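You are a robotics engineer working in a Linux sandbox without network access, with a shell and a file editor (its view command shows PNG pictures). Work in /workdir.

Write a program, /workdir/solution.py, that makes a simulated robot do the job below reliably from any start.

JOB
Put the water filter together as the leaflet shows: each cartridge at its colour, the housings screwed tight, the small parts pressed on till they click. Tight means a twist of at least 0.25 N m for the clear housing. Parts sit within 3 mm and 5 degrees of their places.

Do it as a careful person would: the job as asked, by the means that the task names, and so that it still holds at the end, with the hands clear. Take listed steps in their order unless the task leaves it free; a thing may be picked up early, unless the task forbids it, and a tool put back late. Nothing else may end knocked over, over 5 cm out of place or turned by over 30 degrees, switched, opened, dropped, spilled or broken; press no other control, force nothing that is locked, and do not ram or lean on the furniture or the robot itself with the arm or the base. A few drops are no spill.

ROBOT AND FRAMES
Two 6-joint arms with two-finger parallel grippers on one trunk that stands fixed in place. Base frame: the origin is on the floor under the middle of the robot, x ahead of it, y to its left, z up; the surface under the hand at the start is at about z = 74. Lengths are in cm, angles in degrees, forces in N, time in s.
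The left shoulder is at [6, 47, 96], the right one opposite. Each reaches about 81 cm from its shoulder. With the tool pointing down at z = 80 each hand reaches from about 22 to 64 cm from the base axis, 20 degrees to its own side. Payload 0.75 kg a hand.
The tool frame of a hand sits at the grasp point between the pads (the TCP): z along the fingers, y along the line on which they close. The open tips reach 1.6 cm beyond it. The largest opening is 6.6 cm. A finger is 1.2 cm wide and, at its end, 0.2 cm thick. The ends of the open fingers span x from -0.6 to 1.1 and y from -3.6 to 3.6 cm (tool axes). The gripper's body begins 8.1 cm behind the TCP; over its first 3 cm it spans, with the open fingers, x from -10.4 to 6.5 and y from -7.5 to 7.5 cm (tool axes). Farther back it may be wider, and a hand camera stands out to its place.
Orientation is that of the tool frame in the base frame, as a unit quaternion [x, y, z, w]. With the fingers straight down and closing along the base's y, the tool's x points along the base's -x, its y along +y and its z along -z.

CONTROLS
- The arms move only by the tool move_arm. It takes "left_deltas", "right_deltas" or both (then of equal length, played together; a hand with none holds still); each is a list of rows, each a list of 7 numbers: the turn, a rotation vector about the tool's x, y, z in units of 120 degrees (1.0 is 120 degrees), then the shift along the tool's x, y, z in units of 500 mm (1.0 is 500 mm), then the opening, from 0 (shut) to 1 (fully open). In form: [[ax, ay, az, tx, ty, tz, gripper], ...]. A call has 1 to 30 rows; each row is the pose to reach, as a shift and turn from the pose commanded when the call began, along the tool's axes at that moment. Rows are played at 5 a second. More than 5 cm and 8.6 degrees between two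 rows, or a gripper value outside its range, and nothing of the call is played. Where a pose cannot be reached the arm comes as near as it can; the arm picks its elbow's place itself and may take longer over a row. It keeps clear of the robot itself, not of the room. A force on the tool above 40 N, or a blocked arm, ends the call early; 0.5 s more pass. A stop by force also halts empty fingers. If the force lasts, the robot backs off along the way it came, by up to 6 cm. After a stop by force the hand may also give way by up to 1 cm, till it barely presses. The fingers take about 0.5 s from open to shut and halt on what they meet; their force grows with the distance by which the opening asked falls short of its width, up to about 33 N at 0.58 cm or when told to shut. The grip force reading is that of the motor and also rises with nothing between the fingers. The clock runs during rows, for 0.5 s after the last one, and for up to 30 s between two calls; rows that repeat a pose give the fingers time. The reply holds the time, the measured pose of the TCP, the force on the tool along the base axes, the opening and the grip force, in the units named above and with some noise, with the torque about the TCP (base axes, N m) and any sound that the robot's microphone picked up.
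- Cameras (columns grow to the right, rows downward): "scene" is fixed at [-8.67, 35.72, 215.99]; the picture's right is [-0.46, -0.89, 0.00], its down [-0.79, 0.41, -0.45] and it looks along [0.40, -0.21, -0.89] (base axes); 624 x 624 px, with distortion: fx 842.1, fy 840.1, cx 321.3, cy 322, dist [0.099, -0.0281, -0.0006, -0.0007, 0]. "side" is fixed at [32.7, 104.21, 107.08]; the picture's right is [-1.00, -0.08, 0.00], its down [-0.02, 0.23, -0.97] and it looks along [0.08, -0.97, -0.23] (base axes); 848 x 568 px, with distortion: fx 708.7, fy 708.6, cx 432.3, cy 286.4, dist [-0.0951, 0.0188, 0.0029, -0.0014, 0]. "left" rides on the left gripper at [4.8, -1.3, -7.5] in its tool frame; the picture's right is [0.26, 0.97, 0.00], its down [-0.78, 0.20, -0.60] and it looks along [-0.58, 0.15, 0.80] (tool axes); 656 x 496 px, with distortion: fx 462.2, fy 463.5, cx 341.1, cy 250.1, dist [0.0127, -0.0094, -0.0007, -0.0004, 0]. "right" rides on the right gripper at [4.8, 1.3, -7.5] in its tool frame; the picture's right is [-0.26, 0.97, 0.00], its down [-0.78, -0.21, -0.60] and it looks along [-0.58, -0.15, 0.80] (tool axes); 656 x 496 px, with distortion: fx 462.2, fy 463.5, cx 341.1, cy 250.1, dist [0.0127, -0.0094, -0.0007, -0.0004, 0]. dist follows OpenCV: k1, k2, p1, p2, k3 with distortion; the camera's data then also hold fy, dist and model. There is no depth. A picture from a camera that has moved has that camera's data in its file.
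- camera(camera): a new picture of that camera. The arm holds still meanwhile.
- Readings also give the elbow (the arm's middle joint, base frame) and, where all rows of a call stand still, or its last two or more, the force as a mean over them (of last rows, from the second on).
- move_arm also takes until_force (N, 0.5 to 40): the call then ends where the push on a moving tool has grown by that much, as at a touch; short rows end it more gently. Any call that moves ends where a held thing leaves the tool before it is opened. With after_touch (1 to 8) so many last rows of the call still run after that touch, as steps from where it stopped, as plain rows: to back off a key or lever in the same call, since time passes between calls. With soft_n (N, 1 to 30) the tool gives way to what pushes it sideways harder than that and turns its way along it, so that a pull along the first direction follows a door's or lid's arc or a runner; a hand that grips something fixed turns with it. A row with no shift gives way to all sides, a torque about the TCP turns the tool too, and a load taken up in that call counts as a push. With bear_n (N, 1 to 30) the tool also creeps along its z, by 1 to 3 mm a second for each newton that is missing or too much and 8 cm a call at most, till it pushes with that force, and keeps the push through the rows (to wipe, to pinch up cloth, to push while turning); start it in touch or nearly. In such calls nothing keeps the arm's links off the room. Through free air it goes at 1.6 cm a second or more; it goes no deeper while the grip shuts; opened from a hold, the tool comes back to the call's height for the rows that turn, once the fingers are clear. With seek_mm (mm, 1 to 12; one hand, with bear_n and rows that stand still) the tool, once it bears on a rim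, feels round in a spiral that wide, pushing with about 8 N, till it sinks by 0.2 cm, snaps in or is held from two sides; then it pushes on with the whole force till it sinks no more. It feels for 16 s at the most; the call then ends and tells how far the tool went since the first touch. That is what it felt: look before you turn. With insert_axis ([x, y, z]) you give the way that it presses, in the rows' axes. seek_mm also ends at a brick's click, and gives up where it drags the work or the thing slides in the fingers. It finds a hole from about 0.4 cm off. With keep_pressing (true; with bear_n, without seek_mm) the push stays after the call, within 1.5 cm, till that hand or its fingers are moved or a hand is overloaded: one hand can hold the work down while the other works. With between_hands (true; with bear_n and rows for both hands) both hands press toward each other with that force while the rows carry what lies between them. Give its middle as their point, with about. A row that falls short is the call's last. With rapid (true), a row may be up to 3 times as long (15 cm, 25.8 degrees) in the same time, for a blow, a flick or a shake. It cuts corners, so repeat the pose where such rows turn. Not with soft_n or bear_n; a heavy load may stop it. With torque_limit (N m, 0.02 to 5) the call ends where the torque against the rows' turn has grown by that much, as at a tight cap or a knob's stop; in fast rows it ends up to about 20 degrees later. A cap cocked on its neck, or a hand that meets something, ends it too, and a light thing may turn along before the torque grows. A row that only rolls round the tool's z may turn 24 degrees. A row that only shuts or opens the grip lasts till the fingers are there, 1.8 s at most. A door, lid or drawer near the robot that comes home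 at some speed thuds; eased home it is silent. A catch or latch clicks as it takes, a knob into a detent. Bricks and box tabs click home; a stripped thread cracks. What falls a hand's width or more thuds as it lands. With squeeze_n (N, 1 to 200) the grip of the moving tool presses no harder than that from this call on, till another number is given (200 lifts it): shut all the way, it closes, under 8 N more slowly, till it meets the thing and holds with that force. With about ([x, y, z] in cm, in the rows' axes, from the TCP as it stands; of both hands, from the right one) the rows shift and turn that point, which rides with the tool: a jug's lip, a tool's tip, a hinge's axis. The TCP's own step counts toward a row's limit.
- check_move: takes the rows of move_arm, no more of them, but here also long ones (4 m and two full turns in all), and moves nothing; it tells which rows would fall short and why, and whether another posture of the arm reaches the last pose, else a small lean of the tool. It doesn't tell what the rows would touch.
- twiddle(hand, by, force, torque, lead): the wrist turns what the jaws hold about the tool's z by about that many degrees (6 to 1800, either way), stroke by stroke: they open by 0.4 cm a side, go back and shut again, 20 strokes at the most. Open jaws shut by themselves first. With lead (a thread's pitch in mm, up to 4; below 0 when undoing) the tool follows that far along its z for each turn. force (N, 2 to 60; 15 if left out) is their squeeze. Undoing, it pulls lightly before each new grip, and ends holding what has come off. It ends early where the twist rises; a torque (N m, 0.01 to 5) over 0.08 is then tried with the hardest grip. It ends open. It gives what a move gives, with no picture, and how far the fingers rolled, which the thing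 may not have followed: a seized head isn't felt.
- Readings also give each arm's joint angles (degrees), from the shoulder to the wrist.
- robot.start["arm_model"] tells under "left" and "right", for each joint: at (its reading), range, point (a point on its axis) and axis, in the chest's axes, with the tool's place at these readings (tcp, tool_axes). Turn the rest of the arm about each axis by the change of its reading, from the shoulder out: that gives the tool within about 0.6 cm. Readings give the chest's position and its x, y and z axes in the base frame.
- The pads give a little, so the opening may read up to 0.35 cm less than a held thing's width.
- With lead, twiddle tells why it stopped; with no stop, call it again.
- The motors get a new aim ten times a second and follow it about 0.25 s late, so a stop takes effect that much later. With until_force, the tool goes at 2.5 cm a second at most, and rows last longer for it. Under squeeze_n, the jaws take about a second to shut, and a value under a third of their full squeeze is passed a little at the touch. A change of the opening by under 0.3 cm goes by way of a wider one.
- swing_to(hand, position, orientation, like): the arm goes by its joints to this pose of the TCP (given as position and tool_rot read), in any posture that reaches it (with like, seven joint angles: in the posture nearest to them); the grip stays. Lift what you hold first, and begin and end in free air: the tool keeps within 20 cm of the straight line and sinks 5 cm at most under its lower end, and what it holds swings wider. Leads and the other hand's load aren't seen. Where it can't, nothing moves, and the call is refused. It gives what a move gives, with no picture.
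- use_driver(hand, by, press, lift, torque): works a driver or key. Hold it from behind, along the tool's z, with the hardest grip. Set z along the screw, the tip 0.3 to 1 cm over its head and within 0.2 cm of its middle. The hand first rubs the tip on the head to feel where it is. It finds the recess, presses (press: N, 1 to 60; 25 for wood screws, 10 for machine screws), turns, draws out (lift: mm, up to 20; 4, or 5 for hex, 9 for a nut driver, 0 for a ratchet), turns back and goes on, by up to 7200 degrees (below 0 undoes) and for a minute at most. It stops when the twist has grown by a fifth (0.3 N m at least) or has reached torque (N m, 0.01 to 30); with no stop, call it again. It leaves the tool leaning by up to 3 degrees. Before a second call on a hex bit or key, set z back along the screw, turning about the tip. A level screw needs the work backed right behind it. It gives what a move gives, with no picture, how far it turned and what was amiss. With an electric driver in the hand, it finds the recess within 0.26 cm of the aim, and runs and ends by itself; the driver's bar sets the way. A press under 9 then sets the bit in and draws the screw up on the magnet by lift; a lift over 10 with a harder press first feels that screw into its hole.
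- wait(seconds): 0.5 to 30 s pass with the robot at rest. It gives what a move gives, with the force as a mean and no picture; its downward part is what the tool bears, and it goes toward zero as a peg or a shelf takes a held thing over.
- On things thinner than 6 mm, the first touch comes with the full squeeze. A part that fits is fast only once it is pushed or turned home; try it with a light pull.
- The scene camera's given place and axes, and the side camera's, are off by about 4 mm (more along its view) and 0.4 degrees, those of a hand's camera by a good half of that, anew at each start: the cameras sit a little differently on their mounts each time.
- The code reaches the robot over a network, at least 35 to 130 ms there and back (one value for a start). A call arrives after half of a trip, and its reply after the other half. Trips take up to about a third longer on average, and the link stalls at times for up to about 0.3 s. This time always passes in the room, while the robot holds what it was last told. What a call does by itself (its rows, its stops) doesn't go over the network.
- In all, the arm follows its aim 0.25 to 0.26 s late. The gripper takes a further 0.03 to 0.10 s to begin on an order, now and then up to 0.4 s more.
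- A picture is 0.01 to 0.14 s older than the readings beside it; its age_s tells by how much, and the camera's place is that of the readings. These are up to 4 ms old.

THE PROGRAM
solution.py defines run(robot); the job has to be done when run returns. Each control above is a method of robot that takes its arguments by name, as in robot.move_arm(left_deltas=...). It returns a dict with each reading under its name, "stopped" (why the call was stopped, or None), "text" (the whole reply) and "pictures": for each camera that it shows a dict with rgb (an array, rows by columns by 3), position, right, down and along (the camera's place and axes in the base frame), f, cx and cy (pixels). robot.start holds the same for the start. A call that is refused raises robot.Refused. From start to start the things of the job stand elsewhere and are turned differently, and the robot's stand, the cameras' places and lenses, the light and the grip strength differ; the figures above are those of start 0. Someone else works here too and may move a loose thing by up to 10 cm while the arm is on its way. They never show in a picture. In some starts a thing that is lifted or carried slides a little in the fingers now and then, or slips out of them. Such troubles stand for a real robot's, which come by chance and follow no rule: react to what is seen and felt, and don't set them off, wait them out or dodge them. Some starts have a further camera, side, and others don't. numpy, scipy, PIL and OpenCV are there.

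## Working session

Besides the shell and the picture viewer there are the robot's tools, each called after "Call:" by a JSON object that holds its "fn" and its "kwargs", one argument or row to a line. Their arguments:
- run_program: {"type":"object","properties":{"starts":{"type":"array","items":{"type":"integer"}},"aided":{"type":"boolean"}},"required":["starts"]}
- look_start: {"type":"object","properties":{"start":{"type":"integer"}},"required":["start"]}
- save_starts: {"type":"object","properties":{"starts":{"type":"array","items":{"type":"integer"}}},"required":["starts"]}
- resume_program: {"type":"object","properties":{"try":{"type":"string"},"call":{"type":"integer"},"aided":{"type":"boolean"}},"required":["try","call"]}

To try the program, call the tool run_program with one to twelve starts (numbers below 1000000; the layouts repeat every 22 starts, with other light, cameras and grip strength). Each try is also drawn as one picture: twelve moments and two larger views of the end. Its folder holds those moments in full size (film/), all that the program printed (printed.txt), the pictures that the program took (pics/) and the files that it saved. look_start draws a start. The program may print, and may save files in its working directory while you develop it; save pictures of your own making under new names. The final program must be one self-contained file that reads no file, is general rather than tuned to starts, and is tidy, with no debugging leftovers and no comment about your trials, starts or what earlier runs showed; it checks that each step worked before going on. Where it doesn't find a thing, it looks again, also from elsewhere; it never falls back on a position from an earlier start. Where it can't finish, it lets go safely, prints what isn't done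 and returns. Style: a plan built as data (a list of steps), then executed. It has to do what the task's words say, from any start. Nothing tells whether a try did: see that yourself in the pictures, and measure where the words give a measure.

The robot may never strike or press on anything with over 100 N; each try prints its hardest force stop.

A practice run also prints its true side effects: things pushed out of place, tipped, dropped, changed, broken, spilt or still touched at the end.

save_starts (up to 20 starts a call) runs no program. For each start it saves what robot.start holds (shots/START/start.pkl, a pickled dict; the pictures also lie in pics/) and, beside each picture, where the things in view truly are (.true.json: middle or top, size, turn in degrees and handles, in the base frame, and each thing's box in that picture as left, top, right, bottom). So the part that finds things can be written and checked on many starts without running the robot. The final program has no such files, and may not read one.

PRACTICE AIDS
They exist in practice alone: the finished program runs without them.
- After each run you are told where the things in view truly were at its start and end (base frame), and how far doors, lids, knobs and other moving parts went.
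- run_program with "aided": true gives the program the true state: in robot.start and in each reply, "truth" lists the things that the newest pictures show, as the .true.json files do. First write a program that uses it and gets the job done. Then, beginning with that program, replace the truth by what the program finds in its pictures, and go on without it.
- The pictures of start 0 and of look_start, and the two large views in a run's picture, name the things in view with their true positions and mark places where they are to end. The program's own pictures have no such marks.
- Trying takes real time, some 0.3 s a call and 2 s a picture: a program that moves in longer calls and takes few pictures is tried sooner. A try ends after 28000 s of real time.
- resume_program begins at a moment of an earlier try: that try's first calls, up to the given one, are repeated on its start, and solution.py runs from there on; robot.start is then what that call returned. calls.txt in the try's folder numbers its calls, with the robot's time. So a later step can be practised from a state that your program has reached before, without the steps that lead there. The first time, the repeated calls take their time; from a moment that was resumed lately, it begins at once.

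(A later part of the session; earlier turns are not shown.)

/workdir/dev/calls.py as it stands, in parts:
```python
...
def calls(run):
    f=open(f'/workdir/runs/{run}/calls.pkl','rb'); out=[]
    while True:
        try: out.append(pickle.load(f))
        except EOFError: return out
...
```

```bash
cd /workdir; grep -n "does not come tight" -B60 -A30 solution.py; sed -n 880,1060p runs/044_start328/calls.txt | awk '{printf "%s:%s:%s ", $1,$2,substr($4,1,3)} END{print ""}'; ls runs/044_start328/pics | grep -v json | tail -60 | tr '\n' ' '
```

```text
2179-        centre = within(self.room.base, part.seat)[0]
2180-        arm, hold, first, last = turning_range(self.arms, self.room, (centre, np.eye(3)))
2181-        self.use(arm)
2182-        if self.measured_by is not arm:
2183-            self.inspect(part.kind, part.seat, part)
2184-        centre = within(self.room.base, (np.r_[part.step.at, part.seat[0][2]], np.eye(3)))[0] + hold.height * UP
2185-
2186-        def tool(azimuth, back=0.0):
2187-            R = tool_rot(azimuth, hold.tilt)
2188-            return centre - R @ (hold.pad + [0, 0, back]), R
2189-
2190-        def azimuth():
2191-            return first + wrap(bearing(arm.pose[1][:, 1]) - 90 - first)
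2192-
2193-        def sweep(end, push=0, **options):
2194-            marks = np.linspace(azimuth(), end, 2 + int(abs(end - azimuth()) / 6))[1:]
2195-            return arm.follow([self.reach(tool(mark)) for mark in marks], 1, -push * UP, **options)
2196-
2197-        def centred():
2198-            p, R = arm.pose
2199-            return centre + 0.6 * R[:, 1] * [1, 1, 0] * (R[:, 1] @ (p + R @ hold.pad - centre))
2200-
2201-        self.travel(self.reach(tool(first, 4)))
2202-        self.glide(tool(first), 0.7)
2203-        turned = stops = 0
2204-        while True:
2205-            arm.set_grip(0, squeeze_n=200)
2206-            if abs(arm.opening - hold.width) > 0.55:
2207-                raise Trouble("the fingers did not close well on the housing")
2208-            centre = centred()
2209-            free = sweep(last, force, torque_limit=TIGHT)
2210-            stroke = first - azimuth()
2211-            stops = 0 if free else stops + 1 if stroke < 18 else 1
2212-            turned += max(stroke, 15)
2213-            centre = centred() - THREAD_PITCH * stroke / 360 * UP
2214-            if stops == 2 or turned > 380 and not stops:
2215-                break
2216-            arm.relax()
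2217-            arm.set_grip(FULL_OPENING)
2218-            sweep(first)
2219-        self.back_off(FULL_OPENING)
2220-        return stops == 2
2221-
2222-    def tighten(self, part):
2223-        """Screws a housing down till the twist stops the wrist. One that stays up, or that is down and still
2224-        turns freely, is not on its thread and counts as loose again."""
2225-        seat, tight, heights_ = SEATS[part.kind], False, [np.inf] * 2
2226-        for _ in range(8):
2227-            found = self.measure_seated(part, self.inspect(part.kind, part.seat, part))
2228-            height = found[0][2]
2229-            if tight and height < seat.end + 0.15:
2230-                return
2231-            askew = norm(found[0][:2] - part.step.at) > 0.5 or found[1][2, 2] < 0.995
2232-            stays_up = height > max(seat.leave, heights_[-1]) - 0.12
2233-            if askew or stays_up or max(height, *heights_[-2:]) < seat.end + 0.15:
2234-                part.seat, part.pose = None, within(self.room.base, found)
2235-                raise Trouble("the housing has not caught its thread")
2236-            part.seat = np.r_[part.step.at, height], np.eye(3)
2237-            tight = self.turn(part, 5 if height > seat.leave - 0.15 else 2)
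2238-            heights_.append(height)
2239:        raise Trouble("the housing does not come tight")
2240-
2241-    def carry(self, step=None):
2242-        """Takes the held part to its next stop and leaves it there, unless it slides on the way."""
2243-        pose, final = self.journey.next_stop(self.held, step is not None and self.measured_by is self.arm)
2244-        rise = rise_from(self.part.kind) if final else LIFT
2245-        higher = self.over(pose, rise + 1)
2246-        self.travel(self.reach(higher if self.arm.solve(*higher) is not None else self.over(pose, rise)))
2247-        self.watch()
2248-        if self.look_in_hand():
2249-            return
2250-        if final:
2251-            self.insert(step, pose)
2252-        else:
2253-            self.part.snags = self.part.snags + self.journey.snag * self.journey.straight
2254-            self.set_down(pose)
2255-
2256-    def fit(self, step):
2257-        """Carries out a step of the plan, from wherever it has got to."""
2258-        for _ in range(16):
2259-            if self.room.fitted(step):
2260-                return (self.tighten if step.kind == "housing" else self.check)(self.room.fitted(step))
2261-            if self.part:
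2262-                self.carry(step)
2263-                continue
2264-            parts = [part for part in self.room.loose() if (part.kind, part.colour) == (step.kind, step.colour)]
2265-            if not parts:
2266-                self.look_round(next(part for part in self.missing() if (part.kind, part.colour) == step[:2]))
2267-                continue
2268-            on_base = [part for part in parts if beyond_base(self.room.base, part.pose[0]) < 0]
2269-            if step.kind in POSTS and not on_base:
880:1418.0:mov 881:1419.5:mov 882:1420.4:mov 883:1421.3:mov 884:1422.3:mov 885:1424.0:mov 886:1427.7:mov 887:1427.7:cam 888:1430.7:mov 889:1430.8:cam 890:1435.8:mov 891:1436.6:swi 892:1441.8:mov 893:1443.8:mov 894:1445.2:mov 895:1446.4:mov 896:1447.3:mov 897:1448.2:mov 898:1449.2:mov 899:1450.7:mov 900:1451.6:mov 901:1452.6:mov 902:1453.5:mov 903:1455.1:mov 904:1457.2:mov 905:1457.3:cam 906:1460.5:mov 907:1460.5:cam 908:1465.3:mov 909:1466.2:swi 910:1471.4:mov 911:1473.3:mov 912:1474.8:mov 913:1475.9:mov 914:1476.8:mov 915:1477.8:mov 916:1478.7:mov 917:1480.2:mov 918:1481.2:mov 919:1482.1:mov 920:1483.2:mov 921:1484.8:mov 922:1487.0:mov 923:1487.0:cam 924:1490.2:mov 925:1490.2:cam 926:1495.3:mov 927:1496.2:swi 928:1501.5:mov 929:1503.5:mov 930:1504.9:mov 931:1506.0:mov 932:1507.0:mov 933:1507.7:mov 934:1508.6:mov 935:1510.1:mov 936:1511.1:mov 937:1512.1:mov 938:1512.8:mov 939:1514.3:mov 940:1516.6:mov 941:1516.6:cam 942:1519.8:mov 943:1519.8:cam 944:1525.0:mov 945:1525.9:swi 946:1531.1:mov 947:1533.1:mov 948:1534.5:mov 949:1535.5:mov 950:1536.5:mov 951:1537.2:mov 952:1538.2:mov 953:1539.6:mov 954:1540.7:mov 955:1541.6:mov 956:1542.5:mov 957:1544.3:mov 958:1546.6:mov 959:1546.6:cam 960:1549.8:mov 961:1549.9:cam 962:1555.0:mov 963:1555.8:swi 964:1561.1:mov 965:1563.2:mov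 966:1564.7:mov 967:1565.8:mov 968:1566.7:mov 969:1567.6:mov 970:1568.6:mov 971:1570.0:mov 972:1571.1:mov 973:1572.0:mov 974:1573.0:mov 975:1574.7:mov 976:1576.3:mov 977:1577.0:mov 978:1578.5:mov 979:1583.8:mov 980:1584.6:swi 981:1584.7:cam 982:1588.6:mov 983:1588.7:cam 984:1591.7:mov 985:1591.7:cam 986:1595.1:mov 987:1597.0:mov 988:1598.5:mov 989:1599.5:mov 990:1600.5:mov 991:1601.5:mov 992:1602.4:mov 993:1603.9:mov 994:1605.0:mov 995:1605.9:mov 996:1606.8:mov 997:1608.4:mov 998:1610.7:mov 999:1610.7:cam 1000:1614.0:mov 1001:1614.0:cam 1002:1618.8:mov 1003:1619.7:swi 1004:1625.1:mov 1005:1627.0:mov 1006:1628.5:mov 1007:1629.5:mov 1008:1630.5:mov 1009:1631.2:mov 1010:1632.1:mov 1011:1633.6:mov 1012:1634.5:mov 1013:1635.4:mov 1014:1636.4:mov 1015:1638.1:mov 1016:1641.7:mov 1017:1641.7:cam 1018:1644.7:mov 1019:1644.7:cam 1020:1649.6:mov 1021:1650.5:swi 1022:1655.7:mov 1023:1657.7:mov 1024:1659.1:mov 1025:1660.0:mov 1026:1661.0:mov 1027:1661.7:mov 1028:1662.7:mov 1029:1664.2:mov 1030:1665.1:mov 1031:1666.0:mov 1032:1667.0:mov 1033:1668.7:mov 1034:1672.4:mov 1035:1672.5:cam 1036:1675.5:mov 1037:1675.5:cam 1038:1680.5:mov 1039:1681.4:swi 1040:1686.6:mov 1041:1688.5:mov 1042:1690.0:mov 1043:1690.9:mov 1044:1691.8:mov 1045:1692.8:mov 1046:1693.7:mov 1047:1695.2:mov 1048:1696.1:mov 1049:1697.0:mov 1050:1698.0:mov 1051:1699.5:mov 1052:1703.2:mov 1053:1703.2:cam 1054:1706.2:mov 1055:1706.2:cam 1056:1711.5:mov 1057:1712.3:swi 1058:1717.6:mov 1059:1719.5:mov 1060:1721.0:mov 
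510_right.png 512_right.png 514_right.png 515_scene.png 518_right.png 522_right.png 525_right.png 527_scene.png 528_right.png 540_right.png 545_right.png 547_right.png 588_right.png 590_right.png 631_right.png 633_right.png 668_right.png 670_right.png 674_right.png 676_right.png 678_right.png 679_scene.png 682_right.png 685_right.png 688_right.png 690_scene.png 691_right.png 701_right.png 706_right.png 708_right.png 738_right.png 740_right.png 770_right.png 772_right.png 802_right.png 804_right.png 808_right.png 810_right.png 812_right.png 813_scene.png 816_right.png 819_right.png 822_right.png 824_scene.png 825_right.png 836_right.png 841_right.png 843_right.png 873_right.png 875_right.png 905_right.png 907_right.png 931_right.png 933_right.png 950_right.png 952_right.png 968_right.png 970_right.png 986_right.png 988_right.png 
```

```bash
cd /workdir; sed -n 1060,1200p runs/044_start328/calls.txt | awk '{printf "%s:%s:%s ", $1,$2,substr($4,1,3)} END{print ""}'; wc -l runs/044_start32?/calls.txt; sed -n '/def recover/,/^    def [a-z_]*(self/p' solution.py | head -50; sed -n '/def send/,/^    def follow/p' solution.py | head -70; cat runs/044_start320/pics/003_scene.json | head -c 600
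```

```text
1060:1721.0:mov 1061:1721.9:mov 1062:1722.9:mov 1063:1723.6:mov 1064:1724.6:mov 1065:1726.0:mov 1066:1726.9:mov 1067:1727.9:mov 1068:1728.8:mov 1069:1730.4:mov 1070:1734.2:mov 1071:1734.2:cam 1072:1737.4:mov 1073:1737.4:cam 1074:1747.6:mov 1075:1748.5:swi 1076:1751.2:mov 1077:1751.2:cam 1078:1754.2:mov 1079:1754.2:cam 1080:1756.7:cam 1081:1757.7:mov 1082:1761.1:mov 1083:1761.1:cam 1084:1766.4:mov 1085:1767.9:mov 1086:1768.9:mov 1087:1769.8:mov 1088:1769.8:cam 1089:1770.8:mov 1090:1772.4:mov 1091:1772.4:cam 1092:1777.2:mov 1093:1777.3:cam 1094:1777.4:cam 1095:1779.4:mov 1096:1780.3:mov 1097:1782.3:mov 1098:1783.4:mov 1099:1784.8:mov 1100:1785.9:mov 1101:1786.9:mov 1102:1788.6:mov 1103:1790.5:mov 1104:1790.5:cam 1105:1793.1:mov 1106:1793.1:cam 1107:1800.9:mov 1108:1801.0:cam 1109:1801.1:cam 1110:1802.0:mov 1111:1808.1:mov 1112:1808.2:cam 1113:1809.2:mov 1114:1811.0:mov 1115:1811.9:mov 1116:1812.9:mov 1117:1812.9:cam 1118:1813.9:mov 1119:1815.4:mov 1120:1815.5:cam 1121:1822.8:mov 1122:1823.5:mov 1123:1823.5:cam 1124:1823.6:cam 1125:1825.5:mov 1126:1826.4:mov 1127:1828.4:mov 1128:1829.5:mov 1129:1830.9:mov 1130:1830.9:cam 1131:1832.5:mov 1132:1834.4:mov 1133:1835.6:mov 1134:1836.9:mov 1135:1837.0:cam 1136:1838.5:mov 1137:1839.4:mov 1138:1840.4:mov 1139:1841.3:mov 1140:1842.3:mov 1141:1844.2:mov 1142:1845.4:mov 1143:1846.7:mov 1144:1846.8:cam 1145:1848.3:mov 1146:1849.2:mov 1147:1850.2:mov 1148:1851.1:mov 1149:1852.0:mov 1150:1854.0:mov 1151:1855.2:mov 1152:1856.5:mov 1153:1856.5:cam 1154:1858.1:mov 1155:1859.0:mov 1156:1860.0:mov 1157:1860.9:mov 1158:1862.9:mov 1159:1864.0:mov 1160:1865.4:mov 1161:1865.4:cam 1162:1867.2:mov 1163:1868.1:mov 1164:1870.1:mov 1165:1871.3:mov 1166:1872.4:mov 1167:1872.5:cam 1168:1874.2:mov 1169:1875.1:mov 1170:1876.1:mov 1171:1878.0:mov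 1172:1879.2:mov 1173:1880.5:mov 1174:1880.6:cam 1175:1882.3:mov 1176:1883.3:mov 1177:1884.2:mov 1178:1885.2:mov 1179:1886.1:mov 1180:1887.9:mov 1181:1888.8:mov 1182:1890.2:mov 1183:1890.2:cam 1184:1891.7:mov 1185:1892.7:mov 1186:1893.6:mov 1187:1895.6:mov 1188:1896.7:mov 1189:1897.9:mov 1190:1897.9:cam 1191:1899.4:mov 1192:1900.3:mov 1193:1902.3:mov 1194:1903.4:mov 1195:1904.8:mov 1196:1904.8:cam 1197:1906.3:mov 1198:1907.3:mov 1199:1908.2:mov 1200:1909.2:mov 
  1053 runs/044_start320/calls.txt
  1104 runs/044_start321/calls.txt
  1115 runs/044_start322/calls.txt
  1005 runs/044_start323/calls.txt
  1311 runs/044_start324/calls.txt
  1141 runs/044_start325/calls.txt
  1055 runs/044_start326/calls.txt
  1018 runs/044_start327/calls.txt
  1281 runs/044_start328/calls.txt
  1110 runs/044_start329/calls.txt
 11193 total
    def recover(self):
        if self.journey:
            self.journey.part.snags = self.journey.part.snags + self.journey.snag
        self.get_clear()
        self.look_again()

    def leave_off(self):
    def send(self, aims, grip=None, **options):
        """Plays a row for each set of joint aims, more where they lie far apart; tells if all were played."""
        self.grip = self.grip if grip is None else grip
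        steps, last = [], self.aim
        for aim in aims:
            aim = np.minimum(aim, JOINT_STOP)
            steps += self.arc(last, aim, 4.8, 8.2)
            last = aim
        for k in range(0, len(steps), 30):
            p0, R0 = forward(self.hand, self.aim)
            poses = [forward(self.hand, aim) for aim in steps[k:k + 30]]
            rows = [[float(v) for v in (*turn_of(R0.T @ R) / 120, *R0.T @ (p - p0) / 50, self.grip)]
                    for p, R in poses]
            reply = self.robot.move_arm(**{self.hand + "_deltas": rows}, **options)
            self.read(reply)
            self.heard += str(reply.get("heard", ""))
            if reply["stopped"] or "out of reach" in reply["text"]:
                self.bias, self.stopped = np.zeros(6), True
                self.aim = self.aim_for(self.q, 0)
                return False
            self.aim = steps[k:k + 30][-1]
        return True

    def follow(self, path, rest=0, push=(0, 0, 0), **options):
{"position": [33.45, 19.93, 179.64], "right": [-0.739, -0.6737, 0.0], "down": [-0.6512, 0.7145, -0.2558], "along": [0.1723, -0.1891, -0.9667], "f": 611.2, "cx": 321.3, "cy": 322.0, "fy": 609.7, "dist": [0.099, -0.0281, -0.0006, -0.0007, 0], "model": "radial", "age_s": 0.032}
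```

```bash
cd /workdir; sed -n '/def get_clear/,/^    def look_round/p' solution.py | head -90; for s in 320 323 324 326 329; do echo -n "$s: "; awk '{if(p=="swing_to" && $4=="camera") printf "%d ",$1; p=$4} END{print ""}' runs/044_start$s/calls.txt; ls runs/044_start$s/pics | grep scene.png | sed 's/_scene.png//' | sort -n | tr '\n' ' '; echo; done
```

```text
    def get_clear(self):
        """Draws the hand back from what it touches."""
        arm, (p, R) = self.arm, self.arm.pose
        arm.bias = np.zeros(6)
        if self.part and arm.opening < self.journey.hold.width - 0.7:
            step, above = self.journey.step, relative(self.room.base, within(arm.pose, self.held))[0]
            if step and norm(above[:2] - step.at) < 6:
                self.part.step, self.part.seat = step, self.room.seat(step)
            self.part = None
        arm.relax()
        if not self.part:
            arm.set_grip(max(arm.grip * FULL_OPENING, arm.opening + TO_LEAVE))
        away = rise_from(self.part.kind) * UP if self.part else -4 * R[:, 2]
        arm.follow(arm.line((p, R), (p + away, R), 1.0) or [arm.q])

    def recover(self):
        if self.journey:
            self.journey.part.snags = self.journey.part.snags + self.journey.snag
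        self.get_clear()
        self.look_again()

    def leave_off(self):
        """Puts down what the hand holds and parks."""
        self.get_clear()
        for _ in range(4):
            if not self.part:
                return self.park()
            self.carry()
        raise Trouble("the part does not get to the table")


# ---------------------------------------------------------------- the job

def make_plan(room, colours):
    """The leaflet's steps in its order; within a step the sockets that are hardest to reach come first."""
    sockets = sorted(SOCKETS, key=lambda at: -reach_to(room.base[0] + room.base[1] @ [*at, 0]))
    return ([Step("seal", "red", at, 0) for at in sockets]
            + [Step("cartridge", colours[SOCKETS.index(at)], at, 0) for at in sockets]
            + [Step("end cap", "blue", at, 0) for at in sockets]
            + [Step("housing", "clear", at, 0) for at in sockets]
            + [Step("elbow", "green", POSTS["elbow"], 180), Step("drain cap", "yellow", POSTS["drain cap"], 0),
               Step("knob", "black", POSTS["knob"], 0), Step("spout", "chrome", POSTS["spout"], 0)])


def shut_in(arms, room, plan):
    """The steps whose posts no hand could reach once the parts before them are on, wherever the base were slid."""
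    room, found = copy.deepcopy(room), []
    for step in plan:
        if step.kind in POSTS and seat_cost(arms, room, step) == np.inf:
            found += [step] * bool(Pull(arms, room, [wrist_need(arms, room, step)]).missed > 3)
        part = next(part for part in room.parts if (part.kind, part.colour) == step[:2] and not part.seat)
        part.pose, part.step, part.seat = None, step, (np.r_[step.at, SEATS[step.kind].end], rot_z(step.yaw))
    return found


def persist(fitter, action, tries=12):
    """Runs an action, and again after each trouble."""
    fitter.doubted = []
    for attempt in range(tries):
        try:
            if attempt and fitter.room:
                fitter.recover()
            return action()
        except (Trouble, fitter.robot.Refused, ValueError) as trouble:
            print(f"Trying again: {trouble}.")
    raise Trouble("it failed too often")


def run(robot):
    fitter, plan, done = Fitter(robot), [], []
    try:
        colours = persist(fitter, fitter.survey, 3)
        plan = make_plan(fitter.room, colours)
        persist(fitter, fitter.draw_base_near)
        early = shut_in(fitter.arms, fitter.room, plan)
        for step in early:
            print(f"The {step.kind} goes on early: the housings will shut its post in.")
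        for step in early + [step for step in plan if step not in early]:
            persist(fitter, functools.partial(fitter.fit_after, step, done))
            done.append(step)
        persist(fitter, fitter.park)
    except Trouble as trouble:
        left = [f"{step.colour} {step.kind}" for step in plan if step not in done or not fitter.room.fitted(step)]
        print(f"Giving up: {trouble}. Not done:", ", ".join(left or ["parking the arm" if plan else "all"]))
        if fitter.room:
            with contextlib.suppress(Trouble):
                persist(fitter, fitter.leave_off, 4)
320: 3 46 591 
000 003 054 058 072 085 099 116 138 150 172 184 204 216 239 251 272 283 304 315 336 347 368 380 400 412 438 452 616 632 635 646 661 674 809 824 840 851 974 986 1005 1017 1038 1050 1071 1084 
323: 3 46 695 
000 003 054 063 079 091 104 125 138 154 167 193 207 227 238 259 270 291 302 323 334 358 369 393 405 430 441 587 600 722 738 743 751 756 767 782 793 915 919 932 956 968 988 1001 1024 1037 
324: 3 42 226 1170 1209 
000 003 050 054 068 085 103 117 122 147 161 177 189 214 227 239 257 262 267 282 306 319 336 349 364 376 393 407 418 430 456 468 494 506 527 540 551 564 587 599 795 808 938 949 1071 1083 1100 1111 1135 1146 1165 1176 1197 1215 1220 1225 1230 1234 1254 1259 1268 1273 1278 1283 1288 1297 1302 1316 1328 1339 
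326: 3 42 714 895 
000 003 049 058 072 084 098 128 141 165 177 189 202 225 239 257 269 287 299 310 321 342 354 375 387 406 420 445 457 610 624 740 757 766 783 785 920 925 941 946 958 975 986 1010 1022 1042 1055 1075 1088 
329: 3 42 364 387 
000 003 050 059 075 098 112 137 150 174 186 208 220 241 253 273 284 301 314 331 339 344 356 382 398 405 421 430 441 584 595 610 624 629 747 761 777 788 903 908 924 938 949 969 982 1001 1014 1036 1050 1063 1076 1133 1138 
```

```bash
cd /workdir; cat > /tmp/ev.py <<'E'
import sys,os,cv2,numpy as np
def sheet(events,out):
    rows=[]
    for s,c in events:
        d=f'runs/044_start{s}'
        cams=[int(l.split()[0]) for l in open(d+'/calls.txt') if l.split()[3]=='camera']
        pics=sorted([p for p in os.listdir(d+'/pics') if p.endswith('.png') and not p.startswith('000')],key=lambda p:int(p.split('_')[0]))
        assert len(cams)==len(pics),(len(cams),len(pics))
        k=cams.index(c); row=[]
        for j in (k-3,k-2,k-1,k,k+1):
            im=cv2.imread(f'{d}/pics/{pics[j]}'); im=cv2.resize(im,(400,340 ),interpolation=cv2.INTER_AREA)
            cv2.putText(im,f'{s} c{cams[j]} {pics[j][:-4]}',(4,18),0,0.6,(0,0,255),2); row.append(im)
        rows.append(np.hstack(row))
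    cv2.imwrite(out,np.vstack(rows))
sheet([(320,591),(323,695),(324,226),(324,1170),(324,1209)],'pics/ev1.png')
sheet([(326,714),(326,895),(329,364),(329,387)],'pics/ev2.png')
E
python /tmp/ev.py; sed -n '/def look_again/,/^    def [a-z_]*(self.*:$/p' solution.py | head -40
```

```text
    def look_again(self):
        """Parks, and seeks the base if it has been moved and the parts whose places are not known."""
        self.park()
        scene, room = self.scene(), self.room
        if room.base_has_moved(scene, self.covers()):
            others = np.vstack([self.covers(), room.loose_tubes()])
            guess = min(find_base(scene), key=lambda pose: norm(turn_of(pose[1] @ room.base[1].T)))
            guesses = [(np.r_[guess[0][:2], room.base[0][2]], guess[1]), room.base]
            room.base = fit_base(room.filter_shape(), guesses, [scene], others, 1.8, 0.01)[0]
            self.measured_by = None
        for part in room.gone(scene, self.covers()):
            part.pose = None
        room.note_changes(scene, self.covers())
        self.find_parts(scene, [], [False, True])

    def look_round(self, part):
```

View /workdir/pics/ev1.png

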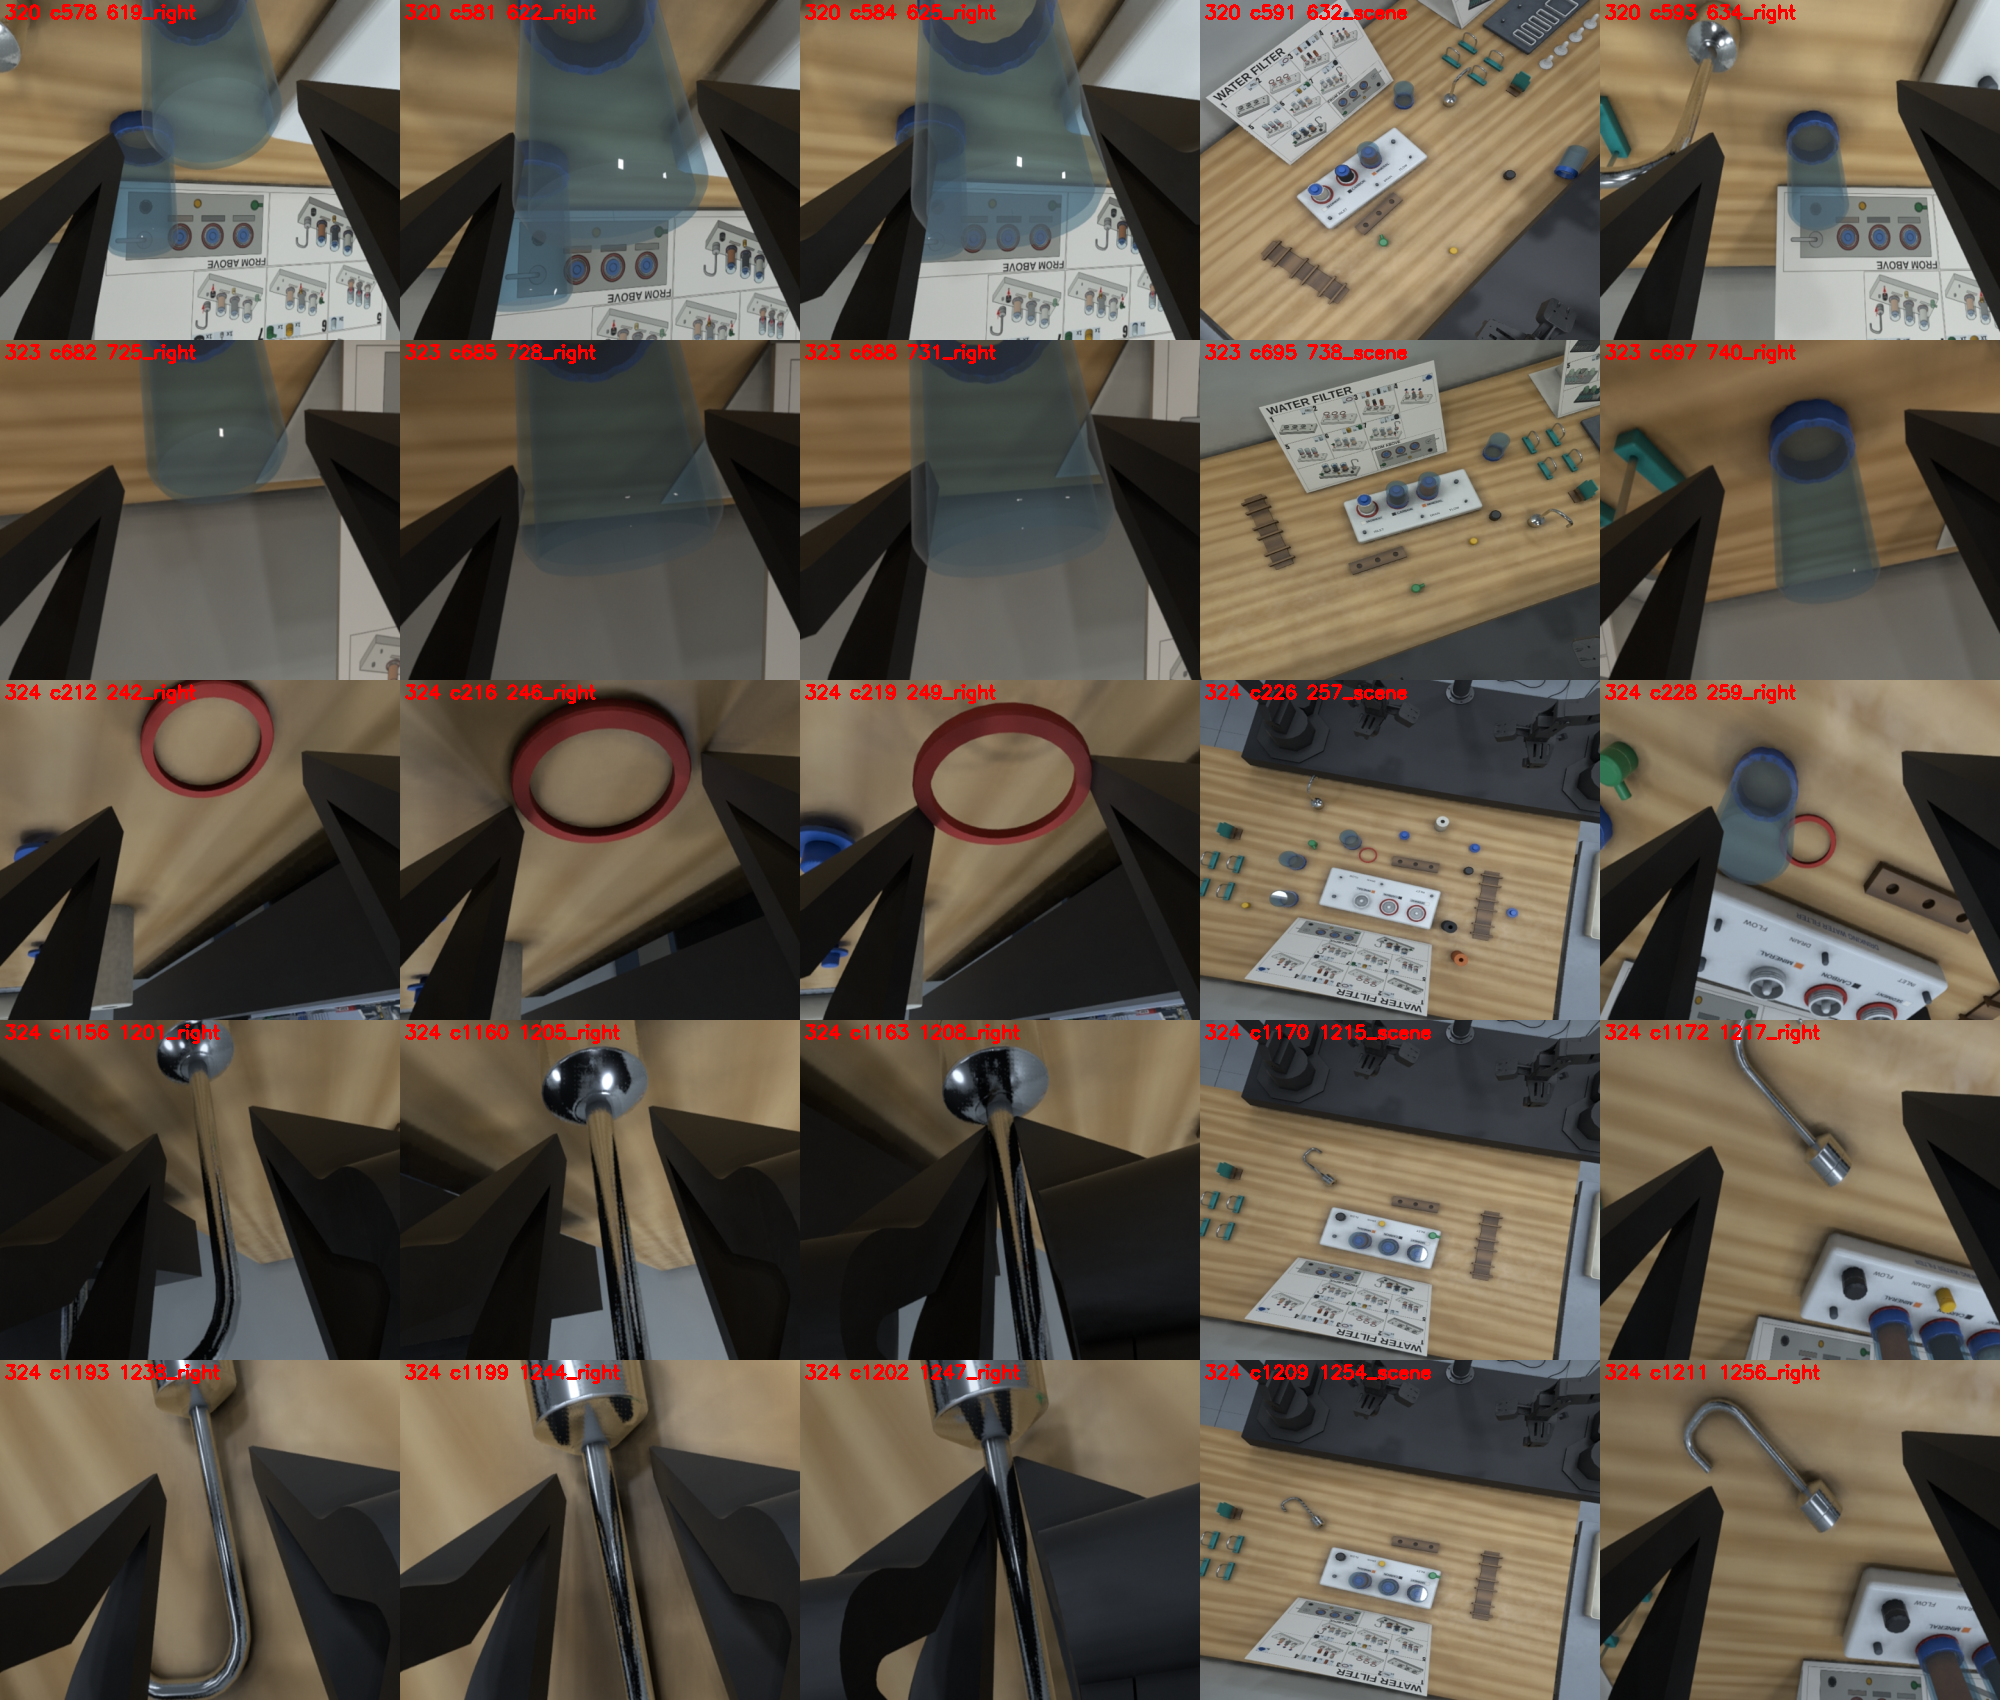

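View /workdir/pics/ev2.png

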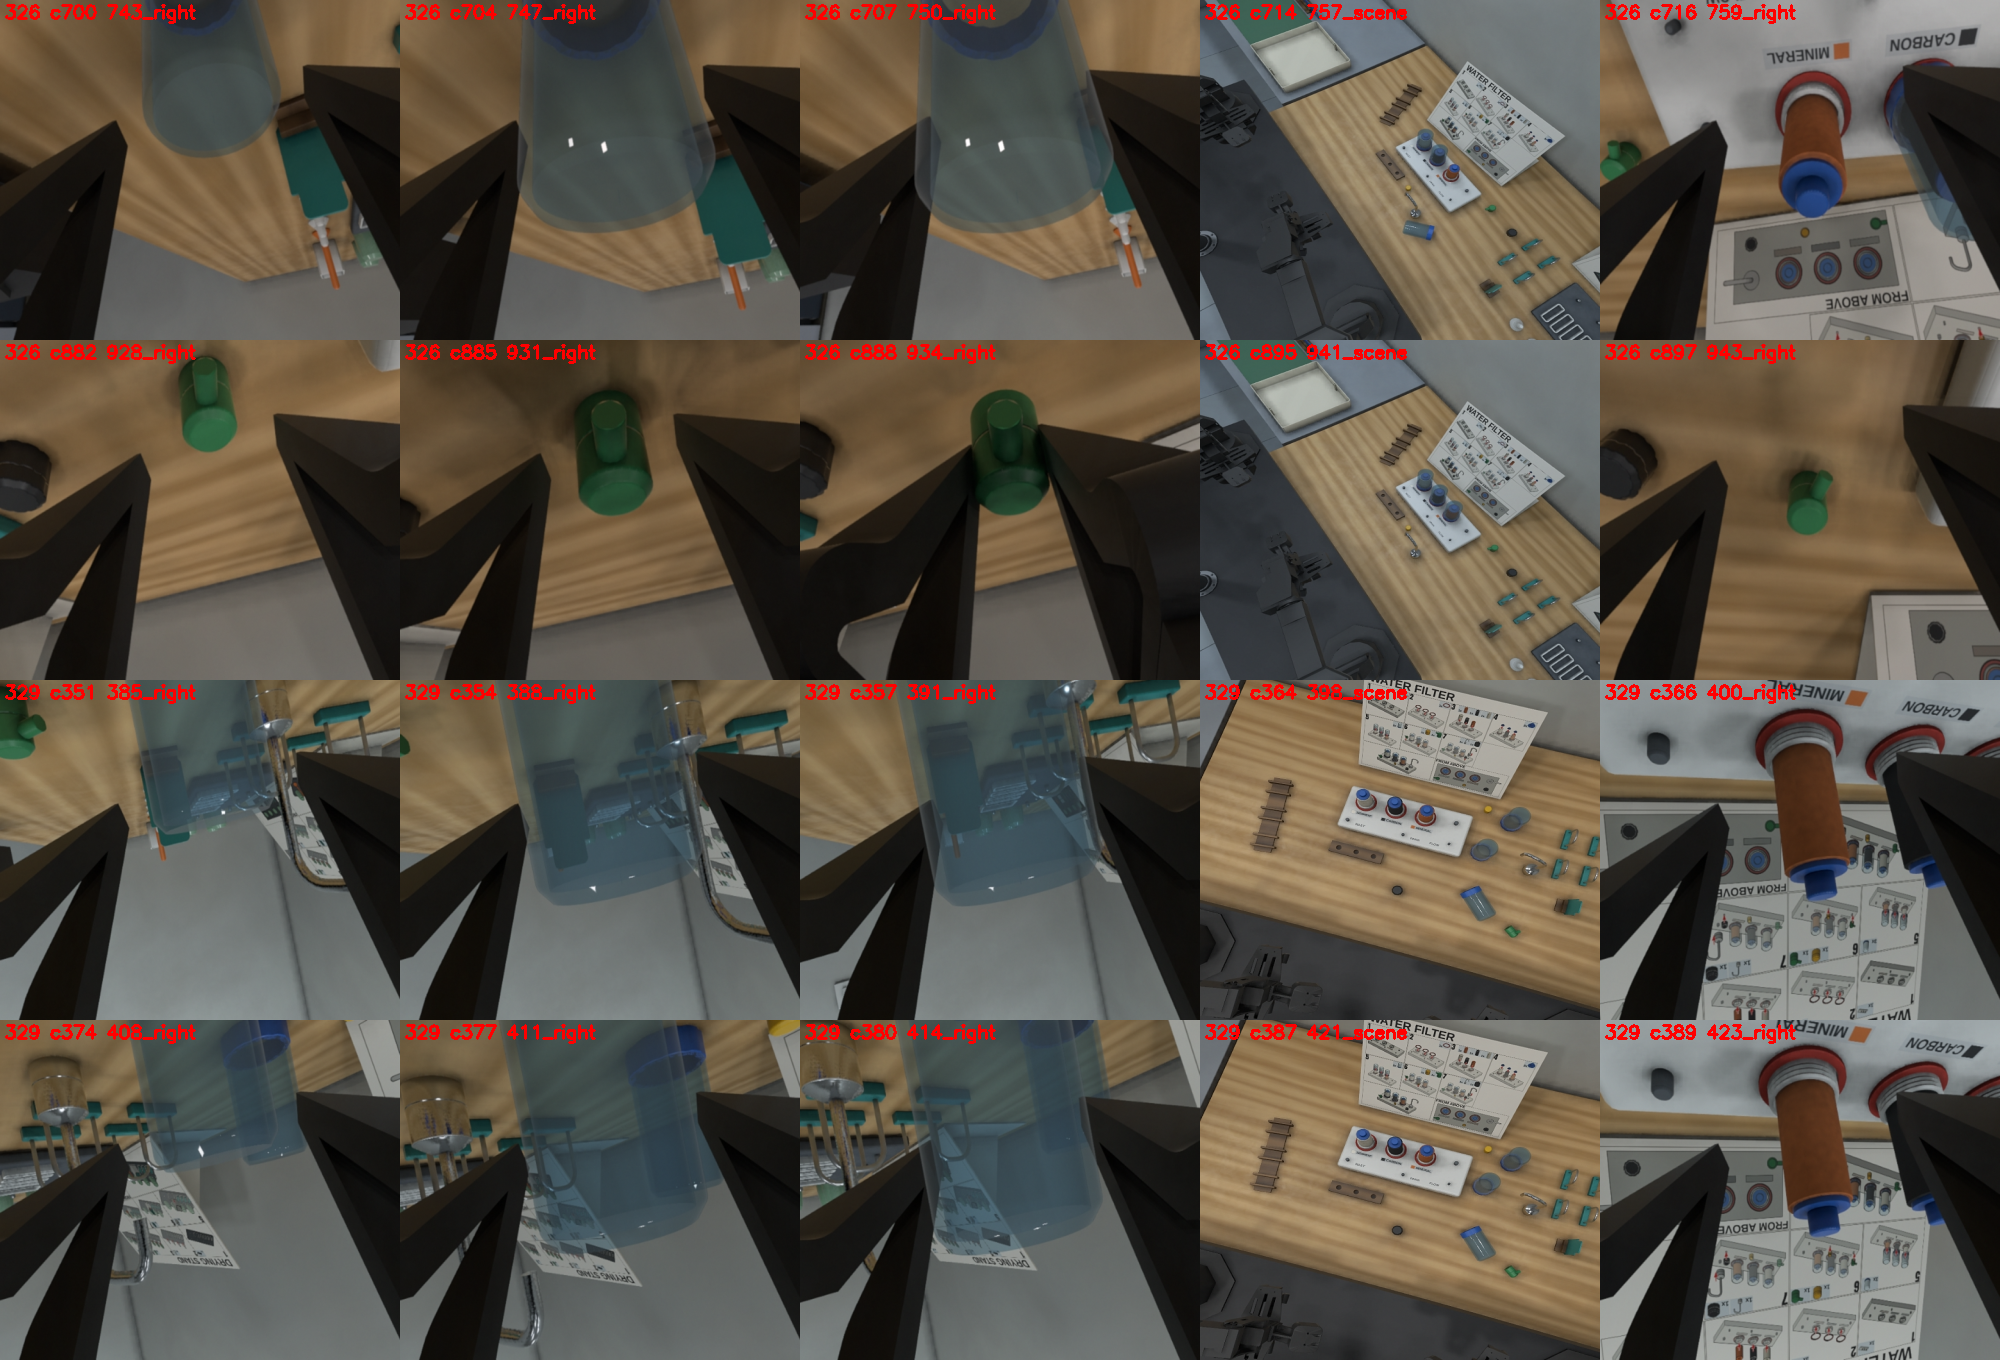

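```bash
cd /workdir; ls runs/044_start329/film; python -c "
import cv2;print(cv2.imread('runs/044_start329/film.png').shape)"; grep -nE "open\(|np\.load|pickle|truth|imwrite|import " solution.py; python -m py_compile solution.py && echo compiles; for s in 320 321 322 323 324 325 326 327 328 329; do cmp solution.py runs/044_start$s/solution.py || echo differs $s; done
```

```text
00_0s.png
01_158s.png
02_305s.png
03_527s.png
04_729s.png
05_1048s.png
06_1233s.png
07_1535s.png
08_1633s.png
09_1792s.png
10_1877s.png
11_2009s.png
(1000, 1280, 3)
7:import collections
8:import contextlib
9:import copy
10:import functools
11:import itertools
13:import cv2
14:import numpy as np
15:from scipy.linalg import block_diag
16:from scipy.sparse import coo_matrix
17:from scipy.sparse.csgraph import connected_components
18:from scipy.spatial import cKDTree
19:from scipy.spatial.transform import Rotation
compiles
```

View /workdir/runs/044_start329/film.png

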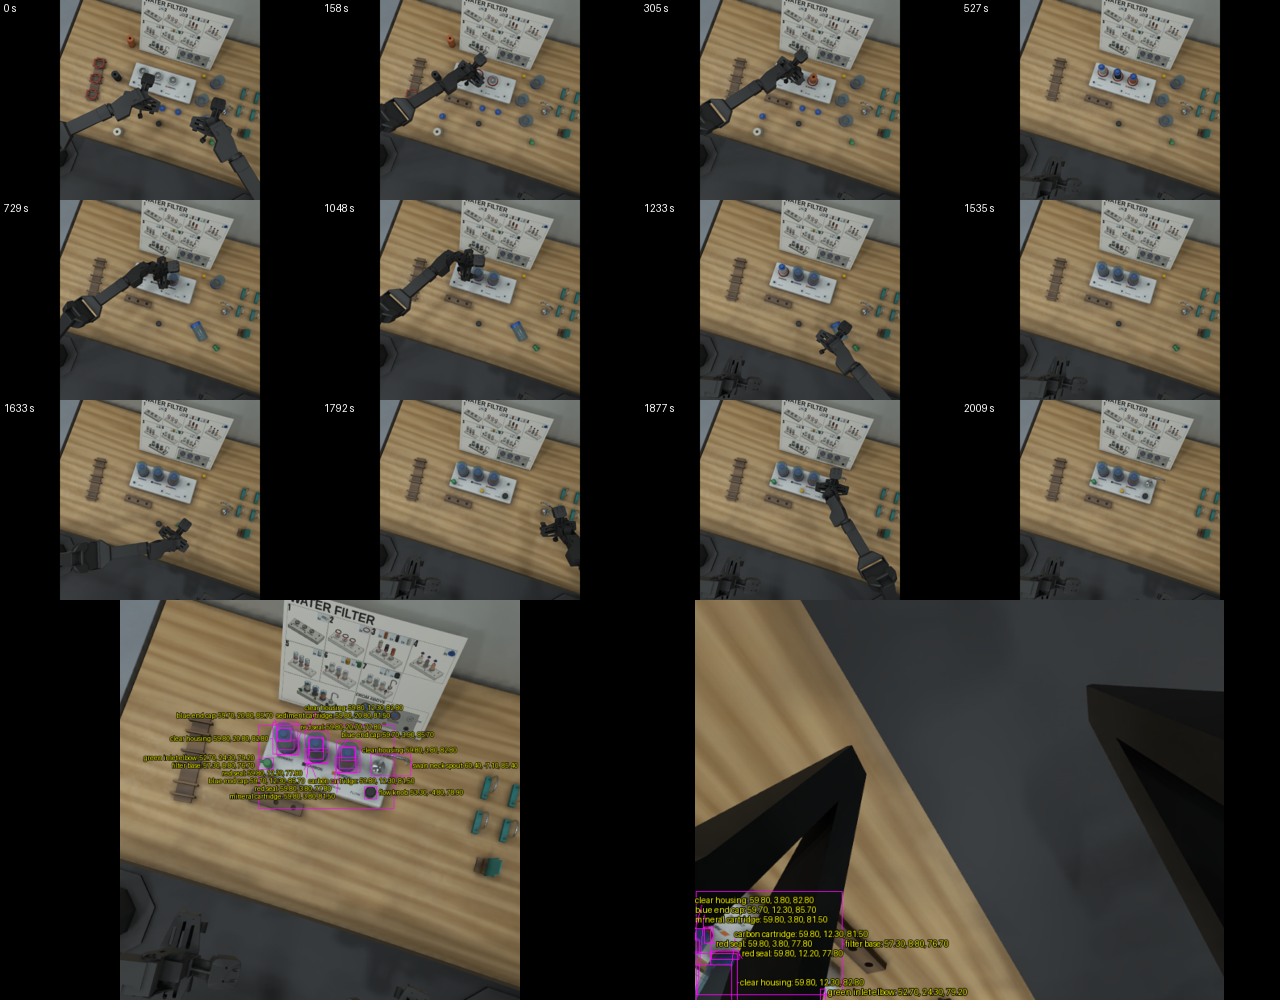

